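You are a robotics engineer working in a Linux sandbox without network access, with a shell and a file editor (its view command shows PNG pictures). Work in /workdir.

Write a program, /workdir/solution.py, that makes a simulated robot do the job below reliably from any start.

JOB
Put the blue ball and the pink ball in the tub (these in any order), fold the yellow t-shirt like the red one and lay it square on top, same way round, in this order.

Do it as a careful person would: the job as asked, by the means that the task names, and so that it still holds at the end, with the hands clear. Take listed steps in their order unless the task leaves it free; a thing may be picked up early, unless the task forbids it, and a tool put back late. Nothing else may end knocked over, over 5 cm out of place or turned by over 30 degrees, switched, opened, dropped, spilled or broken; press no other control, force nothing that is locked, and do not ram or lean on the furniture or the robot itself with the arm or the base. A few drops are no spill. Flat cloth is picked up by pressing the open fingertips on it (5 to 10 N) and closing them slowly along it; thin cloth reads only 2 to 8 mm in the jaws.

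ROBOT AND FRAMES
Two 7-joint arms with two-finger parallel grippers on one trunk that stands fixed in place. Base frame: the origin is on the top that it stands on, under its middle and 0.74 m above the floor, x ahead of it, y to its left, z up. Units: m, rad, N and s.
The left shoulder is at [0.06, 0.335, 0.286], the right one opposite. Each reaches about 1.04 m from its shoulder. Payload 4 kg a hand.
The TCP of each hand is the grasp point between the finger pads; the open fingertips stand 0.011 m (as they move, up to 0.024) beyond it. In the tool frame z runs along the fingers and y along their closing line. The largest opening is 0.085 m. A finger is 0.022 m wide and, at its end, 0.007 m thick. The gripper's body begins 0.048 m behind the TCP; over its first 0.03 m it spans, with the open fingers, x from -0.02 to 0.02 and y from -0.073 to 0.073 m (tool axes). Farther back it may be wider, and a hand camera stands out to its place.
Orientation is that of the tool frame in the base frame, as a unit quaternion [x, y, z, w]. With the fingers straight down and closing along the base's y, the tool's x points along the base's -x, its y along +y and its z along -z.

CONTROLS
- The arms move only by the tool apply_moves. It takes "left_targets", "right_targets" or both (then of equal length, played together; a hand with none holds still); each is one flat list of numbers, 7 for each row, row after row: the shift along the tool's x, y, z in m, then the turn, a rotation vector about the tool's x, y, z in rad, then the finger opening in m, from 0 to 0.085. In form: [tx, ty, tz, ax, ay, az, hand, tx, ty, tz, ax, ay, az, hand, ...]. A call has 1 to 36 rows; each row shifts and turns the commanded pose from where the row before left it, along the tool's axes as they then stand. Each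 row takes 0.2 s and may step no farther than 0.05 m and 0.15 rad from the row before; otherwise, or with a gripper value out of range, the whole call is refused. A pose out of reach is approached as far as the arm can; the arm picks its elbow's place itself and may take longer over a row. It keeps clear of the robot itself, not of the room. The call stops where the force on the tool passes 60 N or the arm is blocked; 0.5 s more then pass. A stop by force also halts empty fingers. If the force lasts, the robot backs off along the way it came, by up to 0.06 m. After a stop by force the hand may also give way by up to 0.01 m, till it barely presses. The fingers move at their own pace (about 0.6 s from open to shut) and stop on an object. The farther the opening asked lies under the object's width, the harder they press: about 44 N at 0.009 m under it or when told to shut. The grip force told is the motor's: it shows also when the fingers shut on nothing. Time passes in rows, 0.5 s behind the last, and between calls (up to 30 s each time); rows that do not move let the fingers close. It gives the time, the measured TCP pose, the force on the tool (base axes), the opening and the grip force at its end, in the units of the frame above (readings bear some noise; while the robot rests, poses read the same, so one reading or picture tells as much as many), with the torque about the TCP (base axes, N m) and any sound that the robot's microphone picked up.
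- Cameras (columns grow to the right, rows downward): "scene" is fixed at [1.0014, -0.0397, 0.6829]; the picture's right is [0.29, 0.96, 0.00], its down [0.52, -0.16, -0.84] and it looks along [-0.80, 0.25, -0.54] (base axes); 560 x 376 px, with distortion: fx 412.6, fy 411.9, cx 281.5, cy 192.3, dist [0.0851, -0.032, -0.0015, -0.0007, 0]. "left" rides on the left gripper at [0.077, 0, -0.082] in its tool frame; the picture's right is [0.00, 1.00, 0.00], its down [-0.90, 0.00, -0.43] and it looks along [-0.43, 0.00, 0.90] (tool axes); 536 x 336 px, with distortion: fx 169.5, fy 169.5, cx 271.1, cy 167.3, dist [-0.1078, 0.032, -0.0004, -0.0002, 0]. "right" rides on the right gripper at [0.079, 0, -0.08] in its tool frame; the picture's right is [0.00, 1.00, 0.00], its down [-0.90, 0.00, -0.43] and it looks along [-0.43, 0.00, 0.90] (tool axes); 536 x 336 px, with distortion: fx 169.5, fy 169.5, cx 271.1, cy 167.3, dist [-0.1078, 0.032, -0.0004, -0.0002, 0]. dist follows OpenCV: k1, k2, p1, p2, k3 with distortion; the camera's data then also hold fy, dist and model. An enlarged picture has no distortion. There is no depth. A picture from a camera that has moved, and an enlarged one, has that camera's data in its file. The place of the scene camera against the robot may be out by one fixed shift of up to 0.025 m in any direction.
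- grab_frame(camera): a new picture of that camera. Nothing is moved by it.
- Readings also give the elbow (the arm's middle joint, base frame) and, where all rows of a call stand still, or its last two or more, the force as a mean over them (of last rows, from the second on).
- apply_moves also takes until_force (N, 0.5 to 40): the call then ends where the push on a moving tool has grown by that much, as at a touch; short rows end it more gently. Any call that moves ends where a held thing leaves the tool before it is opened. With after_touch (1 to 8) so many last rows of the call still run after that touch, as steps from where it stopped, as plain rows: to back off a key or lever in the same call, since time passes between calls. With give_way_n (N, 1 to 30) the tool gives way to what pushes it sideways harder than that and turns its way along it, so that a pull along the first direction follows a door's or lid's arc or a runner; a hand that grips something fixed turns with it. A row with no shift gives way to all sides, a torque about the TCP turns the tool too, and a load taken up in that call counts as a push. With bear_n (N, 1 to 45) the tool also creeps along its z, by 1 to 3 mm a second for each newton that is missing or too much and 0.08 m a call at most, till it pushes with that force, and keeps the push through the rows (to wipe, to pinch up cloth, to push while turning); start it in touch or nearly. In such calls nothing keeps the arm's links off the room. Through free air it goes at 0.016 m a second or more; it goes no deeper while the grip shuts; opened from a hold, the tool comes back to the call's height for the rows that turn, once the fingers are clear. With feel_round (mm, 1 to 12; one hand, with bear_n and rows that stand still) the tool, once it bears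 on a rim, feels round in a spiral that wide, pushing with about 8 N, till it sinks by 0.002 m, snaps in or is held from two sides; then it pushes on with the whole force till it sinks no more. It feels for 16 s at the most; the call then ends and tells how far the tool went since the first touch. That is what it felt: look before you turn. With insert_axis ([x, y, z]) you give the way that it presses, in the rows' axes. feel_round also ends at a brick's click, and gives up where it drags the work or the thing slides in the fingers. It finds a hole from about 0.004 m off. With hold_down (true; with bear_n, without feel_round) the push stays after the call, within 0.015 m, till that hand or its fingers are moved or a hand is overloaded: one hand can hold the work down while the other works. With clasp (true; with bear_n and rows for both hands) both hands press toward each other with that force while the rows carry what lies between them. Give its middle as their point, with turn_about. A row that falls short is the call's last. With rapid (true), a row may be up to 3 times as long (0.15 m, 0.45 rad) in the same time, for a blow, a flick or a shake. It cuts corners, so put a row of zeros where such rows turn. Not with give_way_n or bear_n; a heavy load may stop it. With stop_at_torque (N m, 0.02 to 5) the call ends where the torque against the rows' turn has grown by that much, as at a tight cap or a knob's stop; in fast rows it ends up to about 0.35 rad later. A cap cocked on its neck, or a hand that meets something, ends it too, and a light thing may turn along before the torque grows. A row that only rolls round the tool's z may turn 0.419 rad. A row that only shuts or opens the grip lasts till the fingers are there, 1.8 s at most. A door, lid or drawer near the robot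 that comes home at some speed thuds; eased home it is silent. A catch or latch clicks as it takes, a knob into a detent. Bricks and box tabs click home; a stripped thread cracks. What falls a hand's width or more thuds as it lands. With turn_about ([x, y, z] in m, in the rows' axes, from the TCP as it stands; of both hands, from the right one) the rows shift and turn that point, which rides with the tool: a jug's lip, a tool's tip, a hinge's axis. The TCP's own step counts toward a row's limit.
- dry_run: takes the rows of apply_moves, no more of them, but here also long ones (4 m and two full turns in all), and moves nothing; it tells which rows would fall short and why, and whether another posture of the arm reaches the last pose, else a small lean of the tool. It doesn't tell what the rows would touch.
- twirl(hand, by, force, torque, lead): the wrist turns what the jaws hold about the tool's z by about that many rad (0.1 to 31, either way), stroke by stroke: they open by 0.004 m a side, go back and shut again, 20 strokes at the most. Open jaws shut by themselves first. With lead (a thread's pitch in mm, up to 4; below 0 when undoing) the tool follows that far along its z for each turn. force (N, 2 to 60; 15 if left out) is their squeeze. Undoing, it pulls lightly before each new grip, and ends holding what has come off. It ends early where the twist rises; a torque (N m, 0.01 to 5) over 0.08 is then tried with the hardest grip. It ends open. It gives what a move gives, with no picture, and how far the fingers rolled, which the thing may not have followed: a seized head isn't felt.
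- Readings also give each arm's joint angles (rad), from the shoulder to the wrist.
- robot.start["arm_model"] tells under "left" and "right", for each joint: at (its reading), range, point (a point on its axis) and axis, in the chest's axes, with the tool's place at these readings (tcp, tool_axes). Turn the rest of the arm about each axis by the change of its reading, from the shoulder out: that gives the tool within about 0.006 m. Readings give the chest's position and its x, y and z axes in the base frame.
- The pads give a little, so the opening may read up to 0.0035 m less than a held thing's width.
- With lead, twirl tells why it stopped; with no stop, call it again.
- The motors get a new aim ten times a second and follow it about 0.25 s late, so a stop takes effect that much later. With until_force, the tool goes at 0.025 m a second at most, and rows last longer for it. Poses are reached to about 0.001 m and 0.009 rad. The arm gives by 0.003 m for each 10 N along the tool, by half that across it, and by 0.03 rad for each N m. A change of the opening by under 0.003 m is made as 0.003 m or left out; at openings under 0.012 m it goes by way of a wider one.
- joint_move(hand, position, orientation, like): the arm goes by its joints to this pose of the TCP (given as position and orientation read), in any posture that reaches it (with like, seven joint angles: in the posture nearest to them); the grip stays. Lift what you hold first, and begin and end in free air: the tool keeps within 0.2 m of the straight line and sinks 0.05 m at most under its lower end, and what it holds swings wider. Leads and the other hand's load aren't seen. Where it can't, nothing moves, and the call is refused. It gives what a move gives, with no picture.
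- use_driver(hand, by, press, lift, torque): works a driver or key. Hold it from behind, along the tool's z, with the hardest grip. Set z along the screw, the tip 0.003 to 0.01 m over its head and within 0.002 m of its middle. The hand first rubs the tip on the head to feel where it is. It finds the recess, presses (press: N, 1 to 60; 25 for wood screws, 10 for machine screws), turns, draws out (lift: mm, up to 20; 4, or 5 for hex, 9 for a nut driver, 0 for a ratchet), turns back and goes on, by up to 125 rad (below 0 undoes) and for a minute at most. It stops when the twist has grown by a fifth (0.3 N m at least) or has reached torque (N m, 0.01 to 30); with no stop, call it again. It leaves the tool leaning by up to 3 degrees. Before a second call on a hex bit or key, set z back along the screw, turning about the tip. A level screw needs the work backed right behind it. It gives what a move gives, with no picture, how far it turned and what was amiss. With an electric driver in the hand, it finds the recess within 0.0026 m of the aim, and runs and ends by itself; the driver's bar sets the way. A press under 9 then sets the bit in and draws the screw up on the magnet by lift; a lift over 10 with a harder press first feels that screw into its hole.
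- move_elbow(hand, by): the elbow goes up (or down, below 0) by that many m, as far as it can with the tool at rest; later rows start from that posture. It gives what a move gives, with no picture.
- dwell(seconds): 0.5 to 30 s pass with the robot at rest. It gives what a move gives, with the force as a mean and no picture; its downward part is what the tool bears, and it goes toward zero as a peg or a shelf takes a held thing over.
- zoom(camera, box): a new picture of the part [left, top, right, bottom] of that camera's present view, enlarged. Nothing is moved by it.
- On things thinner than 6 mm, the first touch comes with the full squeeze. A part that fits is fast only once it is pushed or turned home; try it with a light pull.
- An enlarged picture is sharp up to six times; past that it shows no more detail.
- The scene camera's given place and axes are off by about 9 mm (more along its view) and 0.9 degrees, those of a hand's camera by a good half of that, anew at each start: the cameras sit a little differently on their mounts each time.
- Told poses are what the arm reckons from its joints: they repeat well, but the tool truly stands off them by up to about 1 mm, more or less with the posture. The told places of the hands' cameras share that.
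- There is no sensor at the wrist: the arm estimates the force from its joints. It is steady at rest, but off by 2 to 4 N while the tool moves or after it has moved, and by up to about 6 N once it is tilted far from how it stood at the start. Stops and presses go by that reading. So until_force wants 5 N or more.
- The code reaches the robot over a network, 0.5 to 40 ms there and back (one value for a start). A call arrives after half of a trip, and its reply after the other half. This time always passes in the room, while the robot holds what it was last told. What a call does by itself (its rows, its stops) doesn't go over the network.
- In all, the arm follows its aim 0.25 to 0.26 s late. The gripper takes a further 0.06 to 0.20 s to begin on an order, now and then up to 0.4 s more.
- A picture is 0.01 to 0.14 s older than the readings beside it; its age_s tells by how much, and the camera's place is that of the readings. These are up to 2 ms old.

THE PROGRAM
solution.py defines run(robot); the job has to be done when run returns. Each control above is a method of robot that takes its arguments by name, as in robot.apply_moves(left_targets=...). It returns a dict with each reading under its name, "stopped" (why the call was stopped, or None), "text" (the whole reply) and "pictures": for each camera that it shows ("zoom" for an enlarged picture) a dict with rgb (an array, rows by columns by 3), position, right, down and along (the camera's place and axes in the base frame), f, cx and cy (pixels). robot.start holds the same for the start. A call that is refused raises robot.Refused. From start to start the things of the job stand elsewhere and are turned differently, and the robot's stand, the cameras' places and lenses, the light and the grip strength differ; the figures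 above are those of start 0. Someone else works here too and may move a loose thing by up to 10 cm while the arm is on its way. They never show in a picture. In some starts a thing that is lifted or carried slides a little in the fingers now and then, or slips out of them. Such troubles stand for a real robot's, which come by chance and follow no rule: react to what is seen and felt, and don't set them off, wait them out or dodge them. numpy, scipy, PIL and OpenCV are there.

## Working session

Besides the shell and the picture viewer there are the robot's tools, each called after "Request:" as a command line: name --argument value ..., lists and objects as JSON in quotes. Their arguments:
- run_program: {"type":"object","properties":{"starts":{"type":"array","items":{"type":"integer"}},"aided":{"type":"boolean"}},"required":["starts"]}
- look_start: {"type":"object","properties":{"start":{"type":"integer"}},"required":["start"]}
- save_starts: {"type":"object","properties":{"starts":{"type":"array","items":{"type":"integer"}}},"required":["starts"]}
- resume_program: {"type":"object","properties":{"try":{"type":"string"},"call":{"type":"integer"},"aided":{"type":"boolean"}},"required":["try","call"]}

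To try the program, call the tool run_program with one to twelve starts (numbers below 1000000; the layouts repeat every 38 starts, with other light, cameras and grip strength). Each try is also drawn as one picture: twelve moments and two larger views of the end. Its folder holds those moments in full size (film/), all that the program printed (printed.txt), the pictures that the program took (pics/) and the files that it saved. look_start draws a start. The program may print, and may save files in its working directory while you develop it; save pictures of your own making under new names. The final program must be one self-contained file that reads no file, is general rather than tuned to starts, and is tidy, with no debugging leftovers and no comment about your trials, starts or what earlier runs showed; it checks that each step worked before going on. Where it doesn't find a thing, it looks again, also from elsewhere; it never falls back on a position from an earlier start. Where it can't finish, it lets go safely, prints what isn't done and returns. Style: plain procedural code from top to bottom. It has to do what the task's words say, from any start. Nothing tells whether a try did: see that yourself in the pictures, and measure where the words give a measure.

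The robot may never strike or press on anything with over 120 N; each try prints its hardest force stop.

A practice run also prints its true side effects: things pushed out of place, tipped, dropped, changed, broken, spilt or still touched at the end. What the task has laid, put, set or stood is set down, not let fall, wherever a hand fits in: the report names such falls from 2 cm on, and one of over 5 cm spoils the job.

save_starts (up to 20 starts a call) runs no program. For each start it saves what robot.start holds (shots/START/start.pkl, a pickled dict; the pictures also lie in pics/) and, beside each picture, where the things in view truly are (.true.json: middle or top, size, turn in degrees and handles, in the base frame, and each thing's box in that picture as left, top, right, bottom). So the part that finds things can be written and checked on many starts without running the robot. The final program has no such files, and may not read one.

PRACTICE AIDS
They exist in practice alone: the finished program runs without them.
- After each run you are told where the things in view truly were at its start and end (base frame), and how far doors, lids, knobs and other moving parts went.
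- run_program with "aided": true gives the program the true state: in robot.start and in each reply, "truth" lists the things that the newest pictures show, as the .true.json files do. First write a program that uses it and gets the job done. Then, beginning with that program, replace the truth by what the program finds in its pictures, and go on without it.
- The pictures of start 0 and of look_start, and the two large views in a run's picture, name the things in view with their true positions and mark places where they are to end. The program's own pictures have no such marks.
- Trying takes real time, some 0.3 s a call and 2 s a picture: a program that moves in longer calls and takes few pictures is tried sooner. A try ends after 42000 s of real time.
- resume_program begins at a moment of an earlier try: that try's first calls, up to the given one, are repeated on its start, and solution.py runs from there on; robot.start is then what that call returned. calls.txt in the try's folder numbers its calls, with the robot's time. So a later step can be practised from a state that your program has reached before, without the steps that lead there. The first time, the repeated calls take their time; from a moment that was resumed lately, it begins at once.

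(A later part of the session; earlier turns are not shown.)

```bash
cd /workdir/dev; cat vision.py
```

```text
# ---------------------------------------------------------------- finding things
# A patch is the list of the map's points that a thing covers. A box is [x, y, heading, length, width].

CELL = 0.002
MAP = np.array([-0.3, -1.0]) + CELL * np.stack(np.mgrid[:560, :1000], -1)


def colours(picture):
    """Which pixels show which colour, judged against the colour of the table."""
    rgb = cv2.GaussianBlur(picture['rgb'].astype(np.float32), (0, 0), 0.7) + 2
    bright = rgb.max(2)
    pale = rgb[(rgb.min(2) > 0.62 * bright) & (bright > 0.55 * np.percentile(bright, 95))]
    r, g, b = np.moveaxis(rgb / (np.median(pale, 0) if len(pale) > 100 else bright.mean()), 2, 0)
    lit = np.maximum(np.maximum(r, g), b) > 0.17
    return {'yellow': lit & (b < 0.47 * g) & (g > 0.62 * r) & (g < 1.1 * r),
            'red': lit & (g < 0.52 * r) & (b < 1.35 * g) & (b < 0.6 * r),
            'pink': lit & (g < 0.78 * r) & (b > 1.2 * g) & (b < 1.1 * r),
            'blue': lit & (r < 0.55 * b) & (g < 0.62 * b),
            'teal': lit & (r < 0.62 * g) & (g > 0.7 * b) & (g < 1.25 * b),
            'floor': lit & (b < 0.75 * r) & (b > 0.47 * g) & (b < 0.9 * g) & (g > 0.55 * r) & (g < 0.9 * r)}


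def chart(picture, z):
    """The colours of a picture, redrawn on the map for things at the height z."""
    pixels = project(picture, np.dstack([MAP, np.full(MAP.shape[:2], z)])).astype(np.float32)
    return {name: cv2.remap(mask.astype(np.float32), pixels, None, cv2.INTER_LINEAR) > 0.5 for name, mask in colours(picture).items()}


def disc(radius):
    return cv2.getStructuringElement(cv2.MORPH_ELLIPSE, (2 * round(radius / CELL) + 1,) * 2)


def outlines(mask, bridge=0.002):
    """Outlines of the patches in a mask, in the map's cells, largest first."""
    mask = cv2.morphologyEx(mask.astype(np.uint8), cv2.MORPH_CLOSE, disc(bridge))
    mask = cv2.morphologyEx(mask, cv2.MORPH_OPEN, disc(0.002))
    return sorted(cv2.findContours(mask, cv2.RETR_EXTERNAL, cv2.CHAIN_APPROX_NONE)[0], key=cv2.contourArea, reverse=True)


def filled(outline):
    return cv2.drawContours(np.zeros(MAP.shape[:2], np.uint8), [outline], -1, 1, -1) > 0


def area(patch):
    return len(patch) * CELL ** 2


def in_frame(points, origin, degrees):
    """Points as distances along a heading and to its left."""
    return (points - origin[:2]) @ np.stack([unit(degrees), unit(degrees + 90)], 1)


def from_frame(points, origin, degrees):
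    return origin[:2] + np.asarray(points) @ np.stack([unit(degrees), unit(degrees + 90)])


def box_round(patch):
    middle, sides, turn = cv2.minAreaRect(patch.astype(np.float32))
    return np.array([*middle, turn + 90 * (sides[1] > sides[0]), max(sides) + CELL, min(sides) + CELL])


def find_shirt(picture, z=0.005):
    """The yellow shirt: its outline, its patch and the patch of its print."""
    seen = chart(picture, z)
    for outline in outlines((seen['yellow'] | seen['blue']) & (MAP[..., 0] < S['edge'] + 0.02), 0.005)[:4]:
        inside = cv2.dilate(filled(outline).astype(np.uint8), disc(0.002)) > 0
        if area(MAP[inside & seen['yellow']]) > 0.008:
            outline = outlines(inside)[0][:, 0]
            return {'outline': MAP[outline[:, 1], outline[:, 0]], 'patch': MAP[inside], 'print': MAP[inside & seen['blue']]}
    return None


def find_ball(picture, colour):
    """The middle of the roundest ball-sized patch of a colour that is not a print on a shirt."""
    seen, balls = chart(picture, BALL_HEIGHT / 2), []
    for outline in outlines(seen[colour])[:6]:
        inside = filled(outline)
        box = box_round(MAP[inside])
        ring = (cv2.dilate(inside.astype(np.uint8), disc(0.02)) > 0) & ~inside
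        cloth = (seen['red'] | seen['yellow'])[ring].mean()
        if 0.033 < box[4] < 0.065 and box[3] < 0.085 and cloth < 0.25:
            balls.append((size(box[3:] - BALL_HEIGHT) + 0.2 * cloth, MAP[inside].mean(0)))
    return min(balls, key=lambda ball: ball[0])[1] if balls else None


def find_tub(picture):
    seen = chart(picture, TUB_HEIGHT)
    found = outlines(seen['teal'], 0.012)
    box = box_round(MAP[filled(found[0])]) if found else np.zeros(5)
    return box if 0.11 < box[3] < 0.17 and 0.055 < box[4] < 0.11 else None


def find_pile(picture):
    """The box of the red shirt, heading away from its collar: that is the end where its corners are cut away."""
    found = outlines(chart(picture, PILE_HEIGHT)['red'])
    if not found:
        return None
    patch = MAP[filled(cv2.convexHull(found[0]))]
    box = box_round(patch)
    along = in_frame(patch, box, box[2])[:, 0]
    box[2] = nearest(box[2] + 180 * ((along > box[3] / 2 - 0.016).sum() < (along < 0.016 - box[3] / 2).sum()), 0)
    return box if area(patch) > 0.85 * box[3] * box[4] and box[3] > 1.1 * box[4] > 0.17 else None


def find_edge(picture):
    """How far ahead the table ends."""
    floor = cv2.morphologyEx(chart(picture, 0)['floor'].astype(np.uint8), cv2.MORPH_OPEN, disc(0.014)) > 0
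    floor = (floor & (MAP[..., 0] > 0.2))[:, abs(MAP[0, :, 1] - 0.15) < 0.45]
    return np.median(MAP[floor.argmax(0), 0, 0][floor.any(0)]) if floor.any(0).sum() > 100 else None


def corners(outline):
    """For each point of an outline: how unlike the corner of a cut piece it is, and the way into the cloth."""
    outline = gaussian_filter1d(outline, 1, axis=0, mode='wrap')
    back, ahead = (np.stack([np.roll(outline, way * k, 0) - outline for k in range(2, 21)]) for way in (1, -1))
    arms = [side[-1] / size(side[-1])[:, None] for side in (back, ahead)]
    bent = sum(abs(np.einsum('kni,ni->kn', side, line[:, ::-1] * [1, -1])).mean(0) for side, line in zip((back, ahead), arms))
    angle = np.degrees(np.arccos(np.clip((arms[0] * arms[1]).sum(1), -1, 1)))
    inward = (arms[0] + arms[1]) / (size(arms[0] + arms[1])[:, None] + 1e-9)
    inside = [cv2.pointPolygonTest(outline.astype(np.float32), tuple(p), False) > 0 for p in outline + 0.012 * inward]
    return np.where(inside, bent / 0.002 + np.maximum(abs(angle - 85) - 15, 0) / 15, np.inf), inward


def find_hem(shirt):
    """The two corners of the hem, left and right as seen from the collar, if the shirt has such a straight and square end."""
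    found = []
    for way in range(0, 360, 5):
        ends = shirt['outline'][[(shirt['outline'] @ unit(way + turn)).argmax() for turn in (45, -45)]]
        width = size(ends[0] - ends[1])
        if 0.25 < width < 0.35:
            u, v = in_frame(shirt['patch'], ends.mean(0), heading(ends[0] - ends[1]) + 90).T
            inside = (u > 0) & (u < 0.08) & (abs(v) < width / 2)
            flaw = 1 + (area(u[(u < 0.08) & ~inside]) - area(u[inside])) / (0.08 * width)
            found.append((flaw + abs(width - 0.315), ends))
    flaw, ends = min(found, key=lambda hem: hem[0], default=(1, None))
    log('HEM', round(flaw, 2), None if ends is None else np.round(ends, 3).tolist()) #DEV
    return ends if flaw < 0.22 else None
```

```bash
cd /workdir/dev; cat steps.py
```

```text
# ---------------------------------------------------------------- looking

SWEEP = np.array([[0.24, 0.55], [0.28, -0.05], [0.33, -0.6], [0.3, 0.25], [0.2, 0.8], [0.25, -0.3]])


def hand_for(place):
    return 'left' if place[1] > 0.2 else 'right'


def view(place, reach, turn=0, hand=None):
    """An enlarged picture of the table round a place, from a hand held above it."""
    place, hand = np.array(place[:2]), hand or hand_for(place)
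    yaw = turn + (20 if place[1] > 0.4 else 0)
    spot = viewpoint([*place, 0.48], [*(place - 0.155 * unit(yaw)), 0], yaw)
    spot[6] = OPEN
    ways = {side: [raised(side), aside(side), pose()] for side in HANDS if size(S[side][:2] - place) < 0.42 and not holds_cloth(side)}
    move(**{**ways, hand: [raised(hand), spot, spot]})
    S['wide'] = photo(hand)
    return enlarged(hand, S['wide'], np.c_[from_frame(reach * np.array([[0.7, 1], [0.7, -1], [-0.7, 1], [-0.7, -1]]), place, yaw), np.zeros(4)])


def find(finder, near, reach=0.36):
    """Look for a thing near a place, then from the sides, then all over the table."""
    for place, turn in [(near, 0), (near, 40), (near, -40)] + [(place, 0) for place in SWEEP]:
        found = finder(view(place, reach, turn))
        if found is not None:
            return found
        reach = 0.42
    return None


# ---------------------------------------------------------------- balls

def box_gap(boxes, points):
    """How far boxes are from the nearest of some points; below 0 where one is inside."""
    gap, (c, s) = np.inf, unit(boxes[..., 2])
    for point in points:
        x, y = np.moveaxis(point - boxes[..., :2], -1, 0)
        along, across = abs(x * c + y * s) - boxes[..., 3] / 2, abs(y * c - x * s) - boxes[..., 4] / 2
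        gap = np.minimum(gap, np.hypot(np.maximum(along, 0), np.maximum(across, 0)) + np.minimum(np.maximum(along, across), 0))
    return gap


def rim(box):
    steps = np.linspace(-0.5, 0.5, 9)
    return from_frame([p for a in steps for b in (-0.5, 0.5) for p in ([a, b], [b, a])] * box[3:], box, box[2])


def grasp_pose(hand, place, z, yaws, near=()):
    """The easiest pose at a place that has one of these yaws and keeps the open fingers off the points near it."""
    yaw, tilt = (grid.ravel() for grid in np.meshgrid(nearest(np.array(yaws), outward(hand, place)), np.arange(-20, 41, 5.0)))
    q = np.c_[np.tile([*place[:2], z], (len(yaw), 1)), yaw, (tilt * unit(yaw)).T, 0 * yaw]
    room = box_gap(np.c_[q[:, :2], yaw + 90, np.tile([0.11, 0.025], (len(yaw), 1))], near)
    cost = ((arm(hand, q)[1] * 400) ** 2).sum(1) + (tilt / 20) ** 2 + ((yaw - S[hand][3]) / 120) ** 2 + (np.maximum(0.025 - room, 0) * 150) ** 2
    return q[cost.argmin()]


def backed(q, distance, grip=np.nan):
    return np.r_[q[:3] - distance * axes(q)[:, 2], q[3:6], grip]


def holds_ball(hand):
    return S['reply'][hand + '_grip_width'] > BALL_HEIGHT - 0.007


def take_ball(hand, colour, ball, near):
    for _ in range(3):
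        q = grasp_pose(hand, ball, 0.013, np.arange(0, 360, 15.0), near)
        move(**{hand: [raised(hand), backed(q, 0.13, OPEN), backed(q, 0.08), backed(q, 0.08)]})
        seen = find_ball(photo(hand), colour)
        log('BALL', colour, ball, seen) #DEV
        if seen is None or size(seen - ball) > 0.15:
            return False
        ball, shift = seen, size(seen - ball)
        if shift < 0.02:
            q[:2] = ball
            if move(**{hand: [backed(q, 0.06), backed(q, 0)]}, until_force=15):
                move(**{hand: [pose(lean=q[4:6], grip=BALL_HEIGHT - 0.011), pose(lean=q[4:6]), backed(q, 0.1)]})
            return holds_ball(hand)
    return False


def set_ball_in_tub(hand, tub, other):
    """Lower the held ball into the end of the tub that is farther from the other ball."""
    for _ in range(3):
        end = max((from_frame([a, 0], tub, tub[2]) for a in (-0.033, 0.033)), key=lambda p: size(p - other))
        q = grasp_pose(hand, end, TUB_HEIGHT - 0.001, [tub[2], tub[2] + 180])
        above = backed(q, 0.13) - np.r_[0.04 * unit(q[3]), np.zeros(5)]
        move(**{hand: [raised(hand), above, above]})
        seen = find_tub(photo(hand))
        log('TUB', tub, seen) #DEV
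        if not holds_ball(hand):
            return
        if seen is None:
            continue
        tub, shift = seen, seen[:2] - tub[:2]
        if size(shift) < 0.02:
            q[:2] += shift
            move(**{hand: backed(q, 0.045)})
            move(**{hand: backed(q, 0)}, until_force=8)
            move(**{hand: [pose(lean=q[4:6], grip=0.065), pose(lean=q[4:6]), backed(q, 0.1)]})
            return
    put_down(hand)


def put_down(hand):
    move(**{hand: [pose(S['taken from'], 0.12), pose(z=0.05)]})
    move(**{hand: pose(z=0.013)}, until_force=8)
    move(**{hand: [pose(grip=OPEN), pose(), raised(hand)]})


def in_tub(ball, tub):
    return box_gap(tub, [ball]) < -0.01


def tub_and_balls(picture):
    things = find_tub(picture), {colour: find_ball(picture, colour) for colour in ('blue', 'pink')}, find_pile(picture)
    return None if things[0] is None or any(ball is None for ball in things[1].values()) else things


def put_balls_in_tub():
    near = SWEEP[0]
    for _ in range(8):
        found = find(tub_and_balls, near, 0.42)
        if found is None:
            return False
        tub, balls, pile = found
        S['tub'], hand = tub, hand_for(tub)
        left_over = sorted((colour for colour in balls if not in_tub(balls[colour], tub)), key=lambda colour: -size(balls[colour] - tub[:2]))
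        if not left_over:
            return True
        S['taken from'] = balls.pop(left_over[0])
        other, = balls.values()
        things = np.concatenate([rim(box) for box in (tub, np.r_[other, 0, 0.045, 0.045], pile) if box is not None])
        if take_ball(hand, left_over[0], S['taken from'], things):
            set_ball_in_tub(hand, tub, other)
    return False


# ---------------------------------------------------------------- sliding the pile

PILE_ROOM = [0.23, 0.19]


def route(pile, tub, is_goal):
    """The shortest way for the pile to a goal, clear of the tub and of the arm's foot."""
    cell = np.array([0.01, 0.01, 5])
    steps = np.stack(np.mgrid[-1:2, -1:2, -1:2], -1)
    lengths = size(steps * [0.01, 0.01, 0.02])
    boxes = np.r_[pile[:3], PILE_ROOM] + np.stack(np.mgrid[-35:36, -35:36, -14:15, :1, :1], -1)[:, :, :, 0, 0] * [*cell, 0, 0]
    gap = np.minimum(box_gap(boxes, rim(tub)), box_gap(boxes, [SHOULDER['left'][:2]]) - COLUMN)
    toll = (np.maximum(0.02 - gap, 0) / 0.04) ** 2
    cost = np.where(is_goal(boxes), toll, 1e3)
    for _ in range(55):
        cost = np.minimum(cost, grey_erosion(cost, structure=-lengths, mode='nearest') + toll)
    way, steps, lengths = [np.array(cost.shape) // 2], steps.reshape(-1, 3), lengths.ravel()
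    while cost[tuple(way[-1])] > toll[tuple(way[-1])] and len(way) < 56:
        near = np.clip(way[-1] + steps, 0, np.array(cost.shape) - 1)
        way.append(near[(cost[tuple(near.T)] + np.where(lengths > 0, lengths, 1e3)).argmin()])
    way = tuple(np.transpose(way))
    smooth = gaussian_filter1d(boxes[way][:, :3], 1.2, axis=0, mode='nearest')
    return np.r_[[pile[:3]], smooth[1:-1], boxes[way][-1:, :3]] if is_goal(boxes[way][-1]) and gap[way][2:].min(initial=1) > -0.005 else None


def both_hands_reach(boxes, slack=0.0):
    """Whether both hands can lay a shirt on a pile that stands like this."""
    x, y, turn = np.moveaxis(boxes[..., :3], -1, 0)
    collar = boxes[..., :2] - 0.13 * np.moveaxis(unit(turn), 0, -1)
    room = box_gap(np.concatenate([collar, boxes[..., 2:3], np.broadcast_to([0, 0.15], collar.shape)], -1), [SHOULDER['left'][:2]])
    return ((abs(turn - 20) < 26 + 300 * slack) & (x > 0.285 - 0.0013 * turn - slack) & (x < min(S['edge'] - 0.05, 0.36) + slack)
            & (y < 0.48 + slack) & (y > 0.25) & (room > 0.1 - slack))


def press_and_slide(hand, places, yaws, z, force):
    """Press the open fingertips on something and take it along over the table."""
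    count = len(places)
    ways = [np.c_[places, np.full(count, z), yaws, (tilt * unit(yaws)).T, np.full(count, OPEN)] for tilt in (0, 6, -6, 12, -12, 18, 24, 30)]
    way = min(ways, key=lambda q: ((arm(hand, q)[1] * 400) ** 2).sum(1).mean() + (size(q[0, 4:6]) / 20) ** 2)
    move(**{hand: [raised(hand), backed(way[0], 0.09, OPEN), backed(way[0], 0.03), way[0]]}, step=[0.045, 0.045, 0.03, 0.015])
    move(**{hand: list(way)}, step=0.02, rows=[6] + [1] * (count - 1), bear_n=force)
    move(**{hand: backed(S[hand], 0.08)}, step=0.03)


def slide_pile(way, z):
    way = way[np.unique(np.linspace(0, len(way) - 1, 26).round().astype(int))]
    press_and_slide('left', [from_frame([0.03, 0.04], box, box[2]) for box in way], way[:, 2] + 90, z, 14)


def pile_and_tub(picture):
    things = find_pile(picture), find_tub(picture)
    return None if any(thing is None for thing in things) else things


def bring_pile_forward():
    near = SWEEP[0]
    for _ in range(4):
        found = find(pile_and_tub, near)
        if found is None:
            return False
        S['pile'], S['tub'] = found
        S.setdefault('home', S['pile'])
        log('PILE', np.round(S['pile'], 3)) #DEV
        if both_hands_reach(S['pile'], 0.015):
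            return True
        way = route(S['pile'], S['tub'], both_hands_reach)
        if way is None:
            return False
        slide_pile(way, PILE_HEIGHT - 0.005)
        near = way[-1, :2] + [0, 0.05]
    return False
```

```bash
cd /workdir/dev; cat cloth.py; cat /tmp/body.py; cat devlib.py
```

```text
# ---------------------------------------------------------------- spreading the shirt

def middle():
    """The middle of the free part of the table."""
    return np.array([min(S['edge'] - 0.125, 0.28), -0.02])


def see_shirt():
    place, hand = np.array([S['edge'] / 2 + 0.03, -0.02]), 'left' if holds_cloth('right') else 'right'
    for turn, shift in ((0, 0), (25, 0.12), (-25, -0.15)):
        found = find_shirt(view(place + [0, shift], 0.39, turn, hand))
        shirt() #DEV
        if found is not None:
            return found
    return None


def on_table(place):
    return np.array([min(place[0], S['edge'] - 0.022), place[1]])


def let_go(hands=HANDS):
    """Lower what the hands hold on to the table, open them and lift them off."""
    empty = [hand for hand in hands if S[hand][6] == 0 and not holds_cloth(hand)]
    if empty:
        move(**{hand: [raised(hand), aside(hand)] for hand in empty})
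    hands = [hand for hand in hands if holds_cloth(hand)]
    if any(S[hand][2] > 0.1 for hand in hands):
        shift = middle() - np.mean([S[hand][:2] for hand in hands], 0)
        move(**{hand: pose(S[hand][:2] + shift, 0.06) for hand in hands})
    if hands:
        move(**{hand: [pose([min(S[hand][0], S['edge'] + 0.01)], 0.008), pose(grip=0.04), pose(), pose(z=0.11)] for hand in hands}, step=[0.03, 1, 1, 0.04])


def corner_spot(shirt, hand, cost, depth):
    """Where and which way to pinch the best corner that a hand can reach."""
    flaw, inward = corners(shirt['outline'])
    spots = shirt['outline'] + depth * inward
    cost = np.minimum(flaw, 6) + cost + 100 * np.isinf(flaw) + 200 * np.maximum(spots[:, 0] - S['edge'] + 0.025, 0)
    for _ in range(8):
        i = cost.argmin()
        if pinch_poses({hand: (on_table(spots[i]), nearest(heading(inward[i]), outward(hand, spots[i]), 180))})[1] < 12:
            break
        cost[size(spots - spots[i]) < 0.04] += 100
    return on_table(spots[i]), heading(inward[i])


def draw_out(shirt):
    """Lift the shirt by one corner till it hangs free, and lay it down drawn out long. The right hand keeps hold."""
    place, inward = corner_spot(shirt, 'right', 0, 0.013)
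    start, end = np.array([0.21, 0.12]), np.array([min(S['edge'] - 0.03, 0.42), -0.32])
    twist = nearest(heading(end - start) + 70 - inward, 0)
    if not pinch({'right': (place, nearest(inward, 45 - twist / 2, 180))}, 0.03):
        return False
    yaw = np.clip(S['right'][3] + twist, -75, 145)
    way = [pose(z=0.25), pose(start, 0.53, yaw), pose(), pose(start + 0.25 * (end - start), 0.36), pose(start + 0.8 * (end - start), 0.12), pose(end, 0.07)]
    return move(right=way, rows=[1, 1, 4, 1, 1, 1]) and holds_cloth('right')


def pair_heading():
    return nearest(heading(S['left'][:2] - S['right'][:2]), 90)


def carry(way, span, **options):
    """Move both hands, a span apart, through waypoints (their middle, their height, the heading from right to left)."""
    start, ways = pair_heading(), {hand: [] for hand in HANDS}
    marks = np.array([[*(S['left'][:3] + S['right'][:3]) / 2, start]] + [[*place, z, turn] for place, z, turn in way])
    parts = np.maximum(np.ceil(abs(np.diff(marks[:, 3])) / 20), 1)
    for x, y, z, turn in np.transpose([np.interp(np.arange(1, parts.sum() + 1), np.r_[0, np.cumsum(parts)], column) for column in marks.T]):
        for hand, side in zip(HANDS, (1, -1)):
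            place = [x, y] + side * span / 2 * unit(turn)
            ways[hand].append(pose(place, z, np.clip(S[hand][3] + turn - start, *outward(hand, place) + np.array([-135, 135]))))
    return move(**ways, **options) and all(holds_cloth(hand) for hand in HANDS)


def share_out(places, yaw, final):
    """Give two places to the hands, with the closing line along yaw + 90, for a carry that ends at a final heading."""
    choices = []
    for left, right in (places, places[::-1]):
        start = nearest(heading(left - right), 90)
        spots = {hand: (place, nearest(yaw, (outward(hand, place) + outward(hand, middle()) - final(start) + start) / 2, 180))
                 for hand, place in zip(HANDS, (left, right))}
        choices.append((pinch_poses(spots)[1] + ((start - 90) / 60) ** 2 + (abs(start - final(start)) > 135), spots))
    return min(choices, key=lambda choice: choice[0])[1]


def shake_out(shirt, cost):
    """Give the left hand a corner too, hang the shirt between the hands and lay it down towards the robot."""
    place, inward = corner_spot(shirt, 'left', cost, 0.016)
    done = pinch({'left': (place, nearest(inward, outward('left', place), 180))}, 0.035)
    if done:
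        span = np.clip(size(S['left'][:3] - S['right'][:3]), 0.22, 0.39)
        front, here = min(S['edge'], 0.47) - 0.045, (S['left'][:2] + S['right'][:2]) / 2
        way = [([front, 0], 0.44, 90)] * 2 + [([front - 0.02, 0], 0.33, 90), ([front - 0.14, 0], 0.22, 90), ([max(front - 0.29, 0.15), 0], 0.05, 90)]
        done = carry([(here, 0.16, pair_heading())] + way, span + 0.04, step=0.04)
    S['ends'] = [S[hand][:2] for hand in HANDS]
    let_go(['left'] if done else HANDS)


def lay_from_hem(hem, turn_over):
    """Hang the shirt from the corners of its hem and draw it flat along the table, collar to the left."""
    across, up = (hem[0] - hem[1]) / size(hem[0] - hem[1]), heading(hem[0] - hem[1]) + 90
    places = [on_table(corner - side * 0.02 * across + (0.01 if turn_over else 0.02) * unit(up)) for corner, side in zip(hem, (1, -1))]

    def final(start):
        return 180 * ((abs(nearest(up - start, 0) - 90) > 90) != turn_over)

    if not pinch(share_out(places, up + 90, final), 0.03 if turn_over else 0.04):
        return False
    start, turn, x = pair_heading(), final(pair_heading()), middle()[0]
    span, here = max(size(places[0] - places[1]), 0.272), np.mean(places, 0)
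    hang = np.array([x + 0.04, 0.18])
    way = [(here + 0.06 * unit(up), 0.14, start), ((here + hang) / 2 + 0.04 * unit(up), 0.36, (2 * start + turn) / 3)] + [(hang, 0.46, turn)] * 4
    return (carry(way, span) and carry([([x + 0.035, 0.15], 0.4, turn), ([x + 0.02, -0.04], 0.16, turn), ([x + 0.005, -0.15], 0.05, turn),
                                        ([x, -0.21], 0.02, turn)], span, step=0.035))


def gauge(shirt, stations=12):
    """Measure a shirt that lies with its collar to the left, from the middle of its collar and along its near side."""
    up = 90
    for _ in range(3):
        tips = shirt['outline'][[(shirt['outline'] @ unit(up + turn)).argmax() for turn in (12, -12)]]
        collar = tips.mean(0)
        u, v = in_frame(shirt['patch'], collar, up).T
        length = -np.median([u[abs(v - at) < 0.004].min(initial=0) for at in (-0.05, 0, 0.05)])
        at = np.linspace(0.03 - length, -0.07, 12)
        near, far = np.transpose([[cut.max(initial=0), cut.min(initial=0)] for cut in (v[abs(u - a) < 0.004] for a in at)])
        frame = collar, up
        up += np.clip(np.degrees(np.median((near[3:stations] - near[:stations - 3]) / (at[3] - at[0] + 1e-9))), -15, 15)
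    result = {'frame': frame, 'length': length, 'at': at, 'near': near, 'far': far, 'neck': size(tips[0] - tips[1])}
    log('GAUGE', np.round(collar, 3), round(frame[1]), 'len', round(length, 3), 'neck', round(result['neck'], 3), np.round(near * 1000).astype(int), np.round(-far * 1000).astype(int), 'print', area(shirt['print']), np.round(in_frame(shirt['print'], *frame).mean(0), 3) if len(shirt['print']) else None) #DEV
    return result


def lies_flat(shirt):
    """Whether the shirt lies open and front up, with its collar to the left."""
    if area(shirt['print']) < 0.003:
        return False
    g = gauge(shirt, 7)
    overhang = from_frame(np.c_[g['at'], g['far']], *g['frame'])[:, 0] > S['edge'] - 0.012
    return (0.385 < g['length'] < 0.44 and 0.08 < g['neck'] < 0.135 and abs(g['frame'][1] - 90) < 15
            and abs(in_frame(shirt['print'], *g['frame'])[:, 1].mean()) < 0.03 and g['frame'][0][0] < S['edge'] - 0.09
            and (g['near'] > 0.125).all() and (overhang | (g['far'] < -0.125)).all() and (overhang | (abs(g['near'] - g['far'] - 0.315) < 0.025))[:6].all())


def spread_shirt():
    """Work the shirt flat, front up, from whatever state it is in."""
    stage, hem_lays = 0, 0
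    for _ in range(24):
        shirt = see_shirt()
        if shirt is None:
            break
        if not holds_cloth('right') and lies_flat(shirt):
            return shirt
        hem, outline = find_hem(shirt), shirt['outline']
        if hem is not None and hem_lays < 3:
            let_go()
            stage, hem_lays = 0, hem_lays + 1
            lay_from_hem(hem, area(shirt['print']) < 0.0003)
            let_go()
        elif stage == 0 or not holds_cloth('right'):
            let_go()
            stage, hem_lays = 1, 0
            draw_out(shirt)
        elif stage == 1:
            stage = 2
            shake_out(shirt, -100 * size(outline - S['right'][:2]))
        else:
            stage = 0
            shake_out(shirt, -100 * abs(in_frame(outline, S['ends'][0], heading(S['ends'][1] - S['ends'][0]))[:, 1]))
    let_go()
    return None


# ---------------------------------------------------------------- folding

def tuck(g, at_hem, at_shoulder, side):
    """Lift one side along its fold line, and set it down so that the flap and the sleeve trail in underneath."""
    collar, up = g['frame']
    places = {'left': from_frame([-0.048, at_shoulder], collar, up), 'right': from_frame([0.02 - g['length'], at_hem], collar, up)}
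    if not pinch({hand: (place, nearest(up, outward(hand, place), 180)) for hand, place in places.items()}):
        return False
    inward, ways = unit(up - 90 * side), {}
    for hand, apart in zip(HANDS, (0.004, -0.004)):
        start = places[hand] + apart * unit(up)
        ways[hand] = [pose(start + a * inward, z) for a, z in S['tuck']]
    if not move(**ways, step=0.03, rows=[1, 1, 1, 2, 1, 1, 1]) or not all(holds_cloth(hand) for hand in HANDS):
        return False
    return move(**{hand: [pose(grip=0.025), pose(), pose(S[hand][:2] - 0.035 * inward, 0.014), pose(z=0.1)] for hand in HANDS}, step=[1, 1, 0.02, 0.045])


def fold_sides(shirt, width):
    """Tuck both sides under. Gives the measures of the strip, if it came out straight and of the right width."""
    g = gauge(shirt, 7)
    if not tuck(g, np.median(g['near'][:3]) - 0.16 + width / 2, width / 2, 1) or (shirt := see_shirt()) is None:
        return None
    g = gauge(shirt)
    if not tuck(g, np.median(g['near'][:4]) - width, (np.median(g['near'][-4:]) - 1.5 * width) / 2, -1) or (shirt := see_shirt()) is None:
        return None
    return gauge(shirt)


def lay_on_pile(g, pile):
    """Lift the strip by its middle, so that it hangs folded, and lay it on the pile collar end first."""
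    collar, up = g['frame']
    fold, spread = -S['fold'], 0.07
    centre = np.interp(fold, g['at'], (g['near'] + g['far']) / 2)
    if not pinch({hand: (from_frame([fold, centre - side * spread], collar, up), up - 90) for hand, side in zip(HANDS, (1, -1))}, 0.05):
        return False
    here, turn, along = from_frame([fold, centre], collar, up), pile[2] + 90, unit(pile[2])
    span = 2 * spread + 0.004
    way = [(here, 0.1, pair_heading()), (here + [0.02, 0.03], 0.25, pair_heading()), ([max(pile[0], 0.3), 0.16], 0.31, turn / 2), (pile[:2], 0.31, turn)]
    if not carry(way, span, step=0.04):
        return False
    if not carry([(pile[:2] + a * along, PILE_HEIGHT + z, turn) for a, z in S['lay']], span, step=0.025):
        return False
    return move(**{hand: [pose(grip=0.035), pose(), pose(S[hand][:2] + 0.035 * along, S[hand][2] + 0.01), pose(z=0.16)] for hand in HANDS}, step=[1, 1, 0.02, 0.045])
S0 = dict(tuck=[(0.03, 0.06), (0.09, 0.125), (0.15, 0.14), (0.15, 0.14), (0.06, 0.052), (-0.015, 0.025), (-0.025, 0.012)], fold=0.222,
          lay=[(-0.105, 0.25)] * 4 + [(-0.105, 0.19), (-0.04, 0.135), (0.03, 0.07), (0.085, 0.022)])
def run(robot):
    begin(robot); S.update(S0)
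    print('balls', put_balls_in_tub())
    S['edge'] = find_edge(S['wide'])
    s = spread_shirt()
    if s is None: return
    g = fold_sides(s, 0.176)
    if g is None: return
    if not bring_pile_forward(): return
    print(lay_on_pile(g, S['pile']))
    view(S['pile'], 0.25); shirt()
    enlarged('scene', photo('scene'), [[*S['pile'][:2] + d, z] for d in (-0.15, 0.15) for z in (0, 0.1)])
    way = route(S['pile'], S['tub'], lambda b: size((b[..., :3] - S['home'][:3]) * [1, 1, 0.002]) < 0.012)
    slide_pile(way, PILE_HEIGHT + 0.012)
    view(S['home'], 0.25); shirt()

import time, pickle, os
def log(*a):
    with open('log.txt', 'a') as f: print(*a, file=f)

def note(part):
    r = S['reply']; n = len(next(iter(part.values())))
    full = {h: part.get(h, np.tile(S[h], (n, 1))) for h in HANDS}
    st = strain(full)
    log(f"[t={r['time']:.1f} n={n-1} real {time.time()-S.get('t0', time.time()):.0f}s strain {st.max():.3f}@{np.unravel_index(st.argmax(), st.shape)[1]}]", r['stopped'] or '')
    S['t0'] = time.time()
    for h, P in part.items():
        m = measured(h, P[-1, 3])
        log(f"     {h[0].upper()} {np.round(P[-1,:3],3).tolist()} yaw {P[-1,3]:.0f} lean {np.round(P[-1,4:6]).tolist()} err {np.round((m-P[-1,:6])[:3]*1000).tolist()} w={r[h+'_grip_width']} F={r[h+'_wrist_force']} q7={np.degrees(r[h+'_joint angles'][6])*(1 if h=='right' else -1):.0f} elb {np.round(r[h+'_elbow']-arm(h,P[-1:])[0][0,8],2).tolist()}")
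    extra = [l for l in r['text'].split('\n') if not l.startswith(('time', 'left_', 'right_', 'chest', 'left joints', 'right joints'))]
    if extra: log('   ', extra)

def variant(n, tag):
    for k in range(999):
        try:
            os.makedirs(f'/workdir/dev/lock/{tag}_{k}'); print('VARIANT', k % n); log('VARIANT', k % n); return k % n
        except FileExistsError: pass

def truth(name, r=None):
    return [t for t in (r or S['robot'].start)['truth'] if t['name'] == name and 'centre' in t][0]

def shirt(r=None):
    try: t = truth('yellow t-shirt', r or S['seen'])
    except (IndexError, KeyError): log('SHIRT not seen'); return
    log('SHIRT', t['centre'], t['own_corners'], 'neck', t['neck'], 'open', t['lies_open'], 'top', t['top_z'])
    return t

def overview(c, r=0.27, h='right', z=0.45, yaw=None):
    c = np.array([c[0], c[1], 0.0]); s = 1 if h == 'right' else -1
    move(**{h: viewpoint(c + [0, -0.05 * s, z], c, 90 * s if yaw is None else yaw)})
    p = photo(h); shirt()
    return enlarged(h, p, [c + [r, r, 0], c - [r, r, 0]])

def pair(c, z, ang, d):
    """left and right poses of a two-hand hold; ang is the heading from right to left"""
    return np.r_[np.array(c) + unit(ang) * d / 2, z], np.r_[np.array(c) - unit(ang) * d / 2, z]


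def top(c, h='right', z=0.0, r=(0.2, 0.3), yaw=0):
    move(**{h: [pose(z=max(S[h][2], z + 0.1)), viewpoint([c[0] + 0.05, c[1], 0.42], [c[0] - 0.06, c[1], z], yaw)]})
    p = photo(h); shirt()
    return enlarged(h, p, [[c[0] + r[0], c[1] + r[1], z], [c[0] - r[0], c[1] - r[1], z]])
```

```bash
cd /workdir/dev; cat states.py top.py show.py last.py fake.py; cat /tmp/f.py; ls /workdir/runs | tail -20; ls /workdir/runs/027_start1 /workdir/runs/027_start1/pics; cat /workdir/runs/027_start1/log.txt | cut -c1-220 | tail -40
```

```text
"""states.py RUNPREFIX [from] [to] [cols] [res]: top views of the shirt looks (right camera zooms), with true corners"""
import sys,glob,re,os; sys.path.insert(0,'/workdir/dev')
from top import *
def looks(d):
    fs=sorted(glob.glob(d+'/pics/*zoom.png')); out=[]
    for f in fs:
        n=int(os.path.basename(f)[:3])
        if os.path.exists(d+'/pics/%03d_right.png'%(n-1)): out.append(f)
    return out
if __name__=='__main__':
    a=sys.argv[1:]+[None]*5; ims=[];L=[]; box=(0.0,0.52,-0.33,0.33); r=float(a[4] or 0.0016)
    for d in sorted(glob.glob('/workdir/runs/%s*'%a[0])):
        t=open(d+'/log.txt').read(); C=[eval(m) for m in re.findall(r'SHIRT \[.*?\] (\[\[.*?\]\])',t)]; fs=looks(d); C=[None]*(len(fs)-len(C))+C
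        for f,c4 in list(zip(fs,C))[int(a[1] or 0):int(a[2] or 99)]:
            im=grid(topview(loadpic(f),*box,r,0.006),*box,r)
            for n,c in zip('12BA',c4 or []): cv2.putText(im,n,(int((c[1]-box[2])/r)-5,int((c[0]-box[0])/r)+5),0,0.5,(0,0,255),2)
            ims.append(im); L.append(d.split('start')[1]+' '+os.path.basename(f)[:3]+' '+''.join(re.findall(r'VARIANT (\d)',t)))
    montage(ims,'/workdir/view/a.png',int(a[3] or 4),1,L)
import sys, json, glob; sys.path.insert(0,'/workdir/dev')
from core import *
from montage import *
def loadpic(f):
    j = json.load(open(f[:-4] + '.json')); j = {k: (np.array(v) if isinstance(v, list) else v) for k, v in j.items()}
    j['rgb'] = cv2.imread(f)[..., ::-1].copy(); return j
def topview(pic, x0,x1,y0,y1,res,z=0):
    xs=np.arange(x0,x1,res); ys=np.arange(y0,y1,res)
    X,Y=np.meshgrid(xs,ys,indexing='ij')
    uv=project(pic,np.stack([X,Y,np.full_like(X,z)],-1)).astype(np.float32)
    return cv2.remap(pic['rgb'],uv[...,0],uv[...,1],cv2.INTER_LINEAR)[...,::-1].copy()
def grid(im,x0,x1,y0,y1,res,d=0.1):
    o=im.copy()
    for x in np.arange(np.ceil(x0/d-1e-6)*d,x1,d):
        r=int(round((x-x0)/res)); cv2.line(o,(0,r),(im.shape[1],r),(255,0,0) if abs(x)>1e-6 else (0,0,255),1)
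    for y in np.arange(np.ceil(y0/d-1e-6)*d,y1,d):
        r=int(round((y-y0)/res)); cv2.line(o,(r,0),(r,im.shape[0]),(255,0,0) if abs(y)>1e-6 else (0,0,255),1)
    return cv2.addWeighted(o,0.35,im,0.65,0)
if __name__ == '__main__':
    # top.py RUN pattern from z x0 x1 y0 y1
    a = sys.argv[1:] + [None] * 9
    d = sorted(glob.glob('/workdir/runs/*'))[-1] if a[0] == '-' else glob.glob('/workdir/runs/%s*' % a[0])[0]
    fs = [f for f in sorted(glob.glob(d + '/pics/*%s*.png' % a[1])) if int(f.split('/')[-1][:3]) >= int(a[2] or 0)]
    box = [float(v) for v in a[4:8]] if a[4] else [0.0, 0.55, -0.3, 0.3]
    montage([grid(topview(loadpic(f), *box, 0.001, float(a[3] or 0.003)), *box, 0.001) for f in fs], '/workdir/view/a.png', 3, 1, [f.split('/')[-1] for f in fs])
import sys,glob,os; sys.path.insert(0,'/workdir/dev')
from montage import *
# show.py RUN [cols] [scale] [from] [to] [pattern]
a=sys.argv[1:]+[None]*6
d=sorted(glob.glob('/workdir/runs/*'))[-1] if a[0] in (None,'-') else glob.glob('/workdir/runs/%s_*'%a[0])[0]
fs=sorted(glob.glob(d+'/pics/*%s*.png'%(a[5] or '')),key=lambda f:int(os.path.basename(f).split('_')[0]))
lo=int(a[3] or 1); hi=int(a[4] or 9999)
fs=[f for f in fs if lo<=int(os.path.basename(f).split('_')[0])<=hi]
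montage(fs,'/workdir/view/a.png',int(a[1] or 3),float(a[2] or 1),[os.path.basename(f)[:-4] for f in fs]); print(d,len(fs))
import sys,glob,os; sys.path.insert(0,'/workdir/dev')
from montage import *
# last.py NRUNS NPICS scale pattern : the last pictures of the last runs, one row each
a=sys.argv[1:]+[None]*4; n=int(a[1]); ims=[]; L=[]
for d in sorted(glob.glob('/workdir/runs/*'))[-int(a[0]):]:
    fs=sorted(glob.glob(d+'/pics/*%s*.png'%(a[3] or 'zoom')),key=lambda f:int(os.path.basename(f).split('_')[0]))[-n:]
    ims+=fs+[np.zeros((10,10,3),np.uint8)]*(n-len(fs)); L+=[d.split('/')[-1]+' '+f.split('/')[-1][:3] for f in fs]+['']*(n-len(fs))
montage(ims,'/workdir/view/a.png',n,float(a[2] or 1),L)
"""a perfect kinematic robot with the least-norm arm, printing the planner's log"""
import sys, pickle, os, numpy as np, re
sys.path.insert(0, '/workdir'); sys.path.insert(0, '/workdir/dev')
import solution as m
from solution import *
class Fake:
    class Refused(Exception): pass
    def __init__(s, k=25):
        s.start = pickle.load(open(f'/workdir/shots/{k}/start.pkl', 'rb')); s.r = dict(s.start); s.r['text'] = 'time'; s.r['stopped'] = None
    def apply_moves(s, **kw):
        s.r = dict(s.r)
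        for h in HANDS:
            if h + '_targets' not in kw: continue
            rows = np.reshape(kw[h + '_targets'], (-1, 7)); p = np.array(s.r[h + '_position']); R = Rot.from_quat(s.r[h + '_orientation'])
            assert len(rows) <= 36
            for w in rows:
                assert size(w[:3]) <= 0.05 and size(w[3:6]) <= 0.15, w
                p = p + R.apply(w[:3]); R = R * Rot.from_rotvec(w[3:6])
            s.r[h + '_position'] = p; s.r[h + '_orientation'] = R.as_quat(); s.r[h + '_grip_width'] = max(rows[-1, 6], 0.004)
        s.r['time'] += 0.2 * len(rows) + 0.5
        return s.r
    def grab_frame(s, camera): return s.start
    def zoom(s, camera, box): return {'pictures': {'zoom': s.start['pictures'][camera]}}
LOG = []
def setup(edge=0.47):
    LOG.clear(); m.log = lambda *a: LOG.append(' '.join(map(str, a)))
    m.rows_with_elbow_up = lambda h, p: len(p) - 1
    S.clear(); begin(Fake()); S['edge'] = edge
    move(left=aside('left'), right=aside('right')); LOG.clear()
def show():
    print(re.sub(r'\n     ', ' ', re.sub(r' err .*| real \d+s', '', '\n'.join(LOG)))); LOG.clear()
def worst():
    w = [(float(a), int(b)) for a, b in re.findall(r'strain ([\d.]+)@(\d+)', '\n'.join(LOG))]; LOG.clear(); return w
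import sys,glob; sys.path.insert(0,'/workdir/dev')
from top import loadpic
from states import looks
from fake import *
for d in sorted(glob.glob('/workdir/runs/027*')):
    setup(0.42 if '26' in d else 0.47); s=find_shirt(loadpic(looks(d)[-1])); print(lies_flat(s)); show()
for E in (0.47,0.37):
    setup(E); S.update(S0)
    s=find_shirt(loadpic(sorted(glob.glob('/workdir/runs/024_start%d/pics/*zoom.png'%(20 if E>0.4 else 5)))[1]))
    view([0.26,-0.02],0.39); draw_out(s); view([0.26,-0.02],0.39,0,'left'); shake_out(s,0); view([0.26,-0.02],0.39,0,'left'); let_go(); print(worst())
setup(); S.update(S0); s=find_shirt(loadpic(looks('/workdir/runs/027_start12')[-1])); view([0.26,-0.02],0.39)
g=gauge(s,7); tuck(g,0.088,0.088,1); view([0.26,-0.02],0.39); tuck(g,-0.088,-0.088,-1);  view([0.26,-0.02],0.39); show()
for p in ([0.3,0.37,21],[0.24,0.48,34],[0.29,0.34,-2],[0.3,0.47,-4],[0.31,0.38,42]):
    setup(); S.update(S0); view([0.26,-0.02],0.39); view(p[:2],0.36); LOG.clear(); lay_on_pile(g,np.array(p)); view(p[:2],0.25); print(p,worst()) if p[2]!=21 else show()
024_start33
024_start37
024_start5
024_start7
025_start2
025_start20
025_start23
025_start25
026_start0
026_start1
026_start11
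026_start3
026_start4
026_start6
026_start8
026_start9
027_start1
027_start12
027_start26
027_start8
/workdir/runs/027_start1:
calls.txt
film
film.png
log.txt
pics
printed.txt
solution.py

/workdir/runs/027_start1/pics:
000_left.json
000_left.png
000_right.json
000_right.png
000_scene.json
000_scene.png
003_right.json
003_right.png
004_zoom.json
004_zoom.png
006_right.json
006_right.png
007_zoom.json
007_zoom.png
016_right.json
016_right.png
017_zoom.json
017_zoom.png
027_right.json
027_right.png
028_zoom.json
028_zoom.png
038_right.json
038_right.png
039_zoom.json
039_zoom.png
057_right.json
057_right.png
058_zoom.json
058_zoom.png
     R [0.425, -0.25, 0.44] yaw -72 lean [0.0, 0.0] err [1.0, 3.0, -0.0] w=0.0026 F=[0.9, 6.9, -0.8] q7=-80 elb [-0.0, 0.02, -0.0]
SPAN 0.48
[t=67.9 n=16 real 34s strain 0.000@10] 
     L [0.15, 0.24, 0.05] yaw -63 lean [-17.0, 17.0] err [1.0, 4.0, 0.0] w=0.0023 F=[-1.8, -2.7, 0.0] q7=11 elb [0.08, 0.07, -0.02]
     R [0.15, -0.24, 0.05] yaw -72 lean [-17.0, -17.0] err [0.0, -2.0, 2.0] w=0.0026 F=[0.2, 2.8, -1.4] q7=-110 elb [-0.01, 0.01, 0.0]
[t=70.4 n=7 real 22s strain 0.000@10] 
     R [0.15, -0.24, 0.11] yaw -72 lean [-16.0, -17.0] err [-0.0, -2.0, 1.0] w=0.0399 F=[0.9, -0.4, 0.7] q7=-113 elb [-0.01, 0.01, 0.0]
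[t=74.6 n=18 real 32s strain 0.000@0] 
     R [0.205, -0.02, 0.366] yaw 0 lean [8.0, 0.0] err [2.0, -1.0, 0.0] w=0.0851 F=[-1.7, -0.3, -0.3] q7=-72 elb [0.01, 0.0, -0.0]
SHIRT [0.187, 0.12, 0.012] [[0.401, 0.197, 0.013], [0.29, -0.104, 0.002], [0.089, -0.056, 0.001], [0.151, 0.25, 0.042]] neck [0.192, 0.14, 0.006] open 0.56 top 0.068
HEM 0.11 [[0.404, 0.198], [0.29, -0.104]]
[t=77.0 n=7 real 17s strain 0.000@0] 
     L [0.15, 0.24, 0.11] yaw -63 lean [-17.0, 16.0] err [0.0, 5.0, -1.0] w=0.0403 F=[-1.9, 1.4, -0.1] q7=0 elb [0.07, 0.06, -0.01]
[t=81.8 n=21 real 12s strain 0.000@0] 
     L [0.376, 0.187, 0.0] yaw -111 lean [-0.0, -0.0] err [-0.0, 5.0, 2.0] w=0.0033 F=[-3.6, 2.2, 8.8] q7=-38 elb [0.05, 0.11, -0.02]
     R [0.276, -0.078, 0.0] yaw 69 lean [0.0, 0.0] err [-0.0, -3.0, 2.0] w=0.0036 F=[-2.2, 0.5, 7.1] q7=18 elb [0.01, -0.01, 0.0]
   ELBOW left 0.13 0.41 -> [0.04 0.23] 2.4 s
[t=88.1 n=17 real 51s strain 0.000@0] 
     L [0.189, 0.245, 0.404] yaw -42 lean [0.0, 0.0] err [-0.0, 4.0, 1.0] w=0.0033 F=[-1.4, 0.1, -1.0] q7=-32 elb [-0.05, -0.12, -0.01]
     R [0.398, 0.06, 0.404] yaw 138 lean [7.0, 9.0] err [2.0, -2.0, -1.0] w=0.0036 F=[-1.8, -0.5, 0.0] q7=89 elb [0.01, -0.01, 0.0]
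   ELBOW left 0.13 0.22 -> [0.08 0.16] 1.4 s
[t=90.8 n=4 real 18s strain 0.000@0] 
     L [0.172, 0.22, 0.429] yaw -23 lean [0.0, 0.0] err [-0.0, 3.0, 1.0] w=0.0033 F=[-1.6, 1.8, 0.7] q7=-3 elb [-0.07, -0.11, -0.01]
     R [0.43, 0.11, 0.429] yaw 157 lean [10.0, 13.0] err [3.0, -2.0, -2.0] w=0.0036 F=[-1.6, 1.1, -3.4] q7=105 elb [0.02, -0.01, 0.0]
   ELBOW left 0.13 0.16 -> [0.08 0.1 ] 1.4 s
[t=94.3 n=8 real 23s strain 0.000@11] 
     L [0.169, 0.18, 0.46] yaw 0 lean [0.0, 0.0] err [0.0, 4.0, 0.0] w=0.0033 F=[-1.0, 1.2, -1.0] q7=33 elb [-0.07, -0.07, -0.01]
     R [0.451, 0.18, 0.46] yaw 180 lean [15.0, 19.0] err [3.0, -3.0, -3.0] w=0.0036 F=[-2.3, 0.8, -0.7] q7=124 elb [0.02, -0.02, 0.0]
   ELBOW left 0.1 0.14 -> [0.04 0.08] 1.8 s
[t=100.3 n=18 real 45s strain 0.000@11] 
     L [0.129, -0.21, 0.02] yaw 0 lean [1.0, -2.0] err [-2.0, 5.0, -2.0] w=0.0033 F=[-0.7, 0.3, 0.0] q7=103 elb [0.08, 0.01, -0.01]
     R [0.411, -0.21, 0.02] yaw 155 lean [2.0, 5.0] err [-1.0, -5.0, -0.0] w=0.0036 F=[-1.9, 0.2, 0.3] q7=140 elb [0.01, -0.03, -0.0]
[t=102.2 n=6 real 13s strain 0.000@0] 
     L [0.129, -0.21, 0.11] yaw 0 lean [1.0, -3.0] err [-1.0, 6.0, -2.0] w=0.0403 F=[-1.6, 1.6, 0.3] q7=100 elb [0.08, 0.01, -0.01]
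     R [0.411, -0.21, 0.11] yaw 155 lean [2.0, 4.0] err [-1.0, -4.0, 1.0] w=0.0403 F=[-0.2, -1.8, 1.5] q7=140 elb [0.0, -0.01, -0.0]
[t=109.8 n=34 real 5s strain 0.001@37] 
     L [0.36, 0.436, 0.286] yaw 0 lean [0.0, 0.0] err [1.0, 4.0, 1.0] w=0.0403 F=[-0.1, 2.2, -0.6] q7=-21 elb [0.0, -0.0, -0.0]
     R [0.205, -0.02, 0.366] yaw 0 lean [8.0, 0.0] err [2.0, -2.0, -0.0] w=0.0842 F=[-1.3, 1.3, 0.7] q7=-73 elb [0.01, -0.0, -0.0]
SHIRT [0.28, -0.034, 0.006] [[0.113, -0.199, 0.016], [0.424, -0.207, 0.023], [0.485, 0.071, -0.026], [0.138, 0.102, 0.018]] neck [0.277, 0.154, 0.005] open 0.79 top 0.035
HEM 0.09 [[0.436, -0.228], [0.124, -0.226]]
```

View /workdir/start0/pics/000_scene.png

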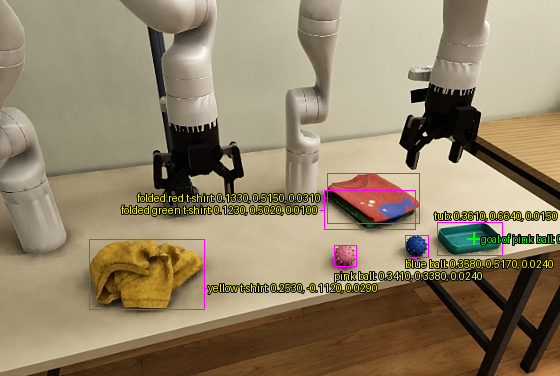

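```bash
cd /workdir/dev; python3 states.py 027 -1 99 4 0.0014; for d in /workdir/runs/027*; do grep SHIRT $d/log.txt | tail -1; done; cat /workdir/runs/027_start1/printed.txt
```

```text
SHIRT [0.28, -0.034, 0.006] [[0.113, -0.199, 0.016], [0.424, -0.207, 0.023], [0.485, 0.071, -0.026], [0.138, 0.102, 0.018]] neck [0.277, 0.154, 0.005] open 0.79 top 0.035
SHIRT [0.281, -0.04, 0.006] [[0.114, -0.185, 0.017], [0.423, -0.198, 0.009], [0.489, 0.054, -0.048], [0.123, 0.087, 0.015]] neck [0.286, 0.148, 0.002] open 0.79 top 0.042
SHIRT [0.283, -0.028, 0.001] [[0.108, -0.194, 0.013], [0.407, -0.211, 0.01], [0.424, 0.06, -0.103], [0.136, 0.104, 0.013]] neck [0.295, 0.157, 0.006] open 0.75 top 0.038
SHIRT [0.28, -0.034, 0.007] [[0.104, -0.178, 0.006], [0.422, -0.207, 0.006], [0.478, 0.058, -0.033], [0.135, 0.104, 0.02]] neck [0.28, 0.151, 0.005] open 0.75 top 0.034
True
```

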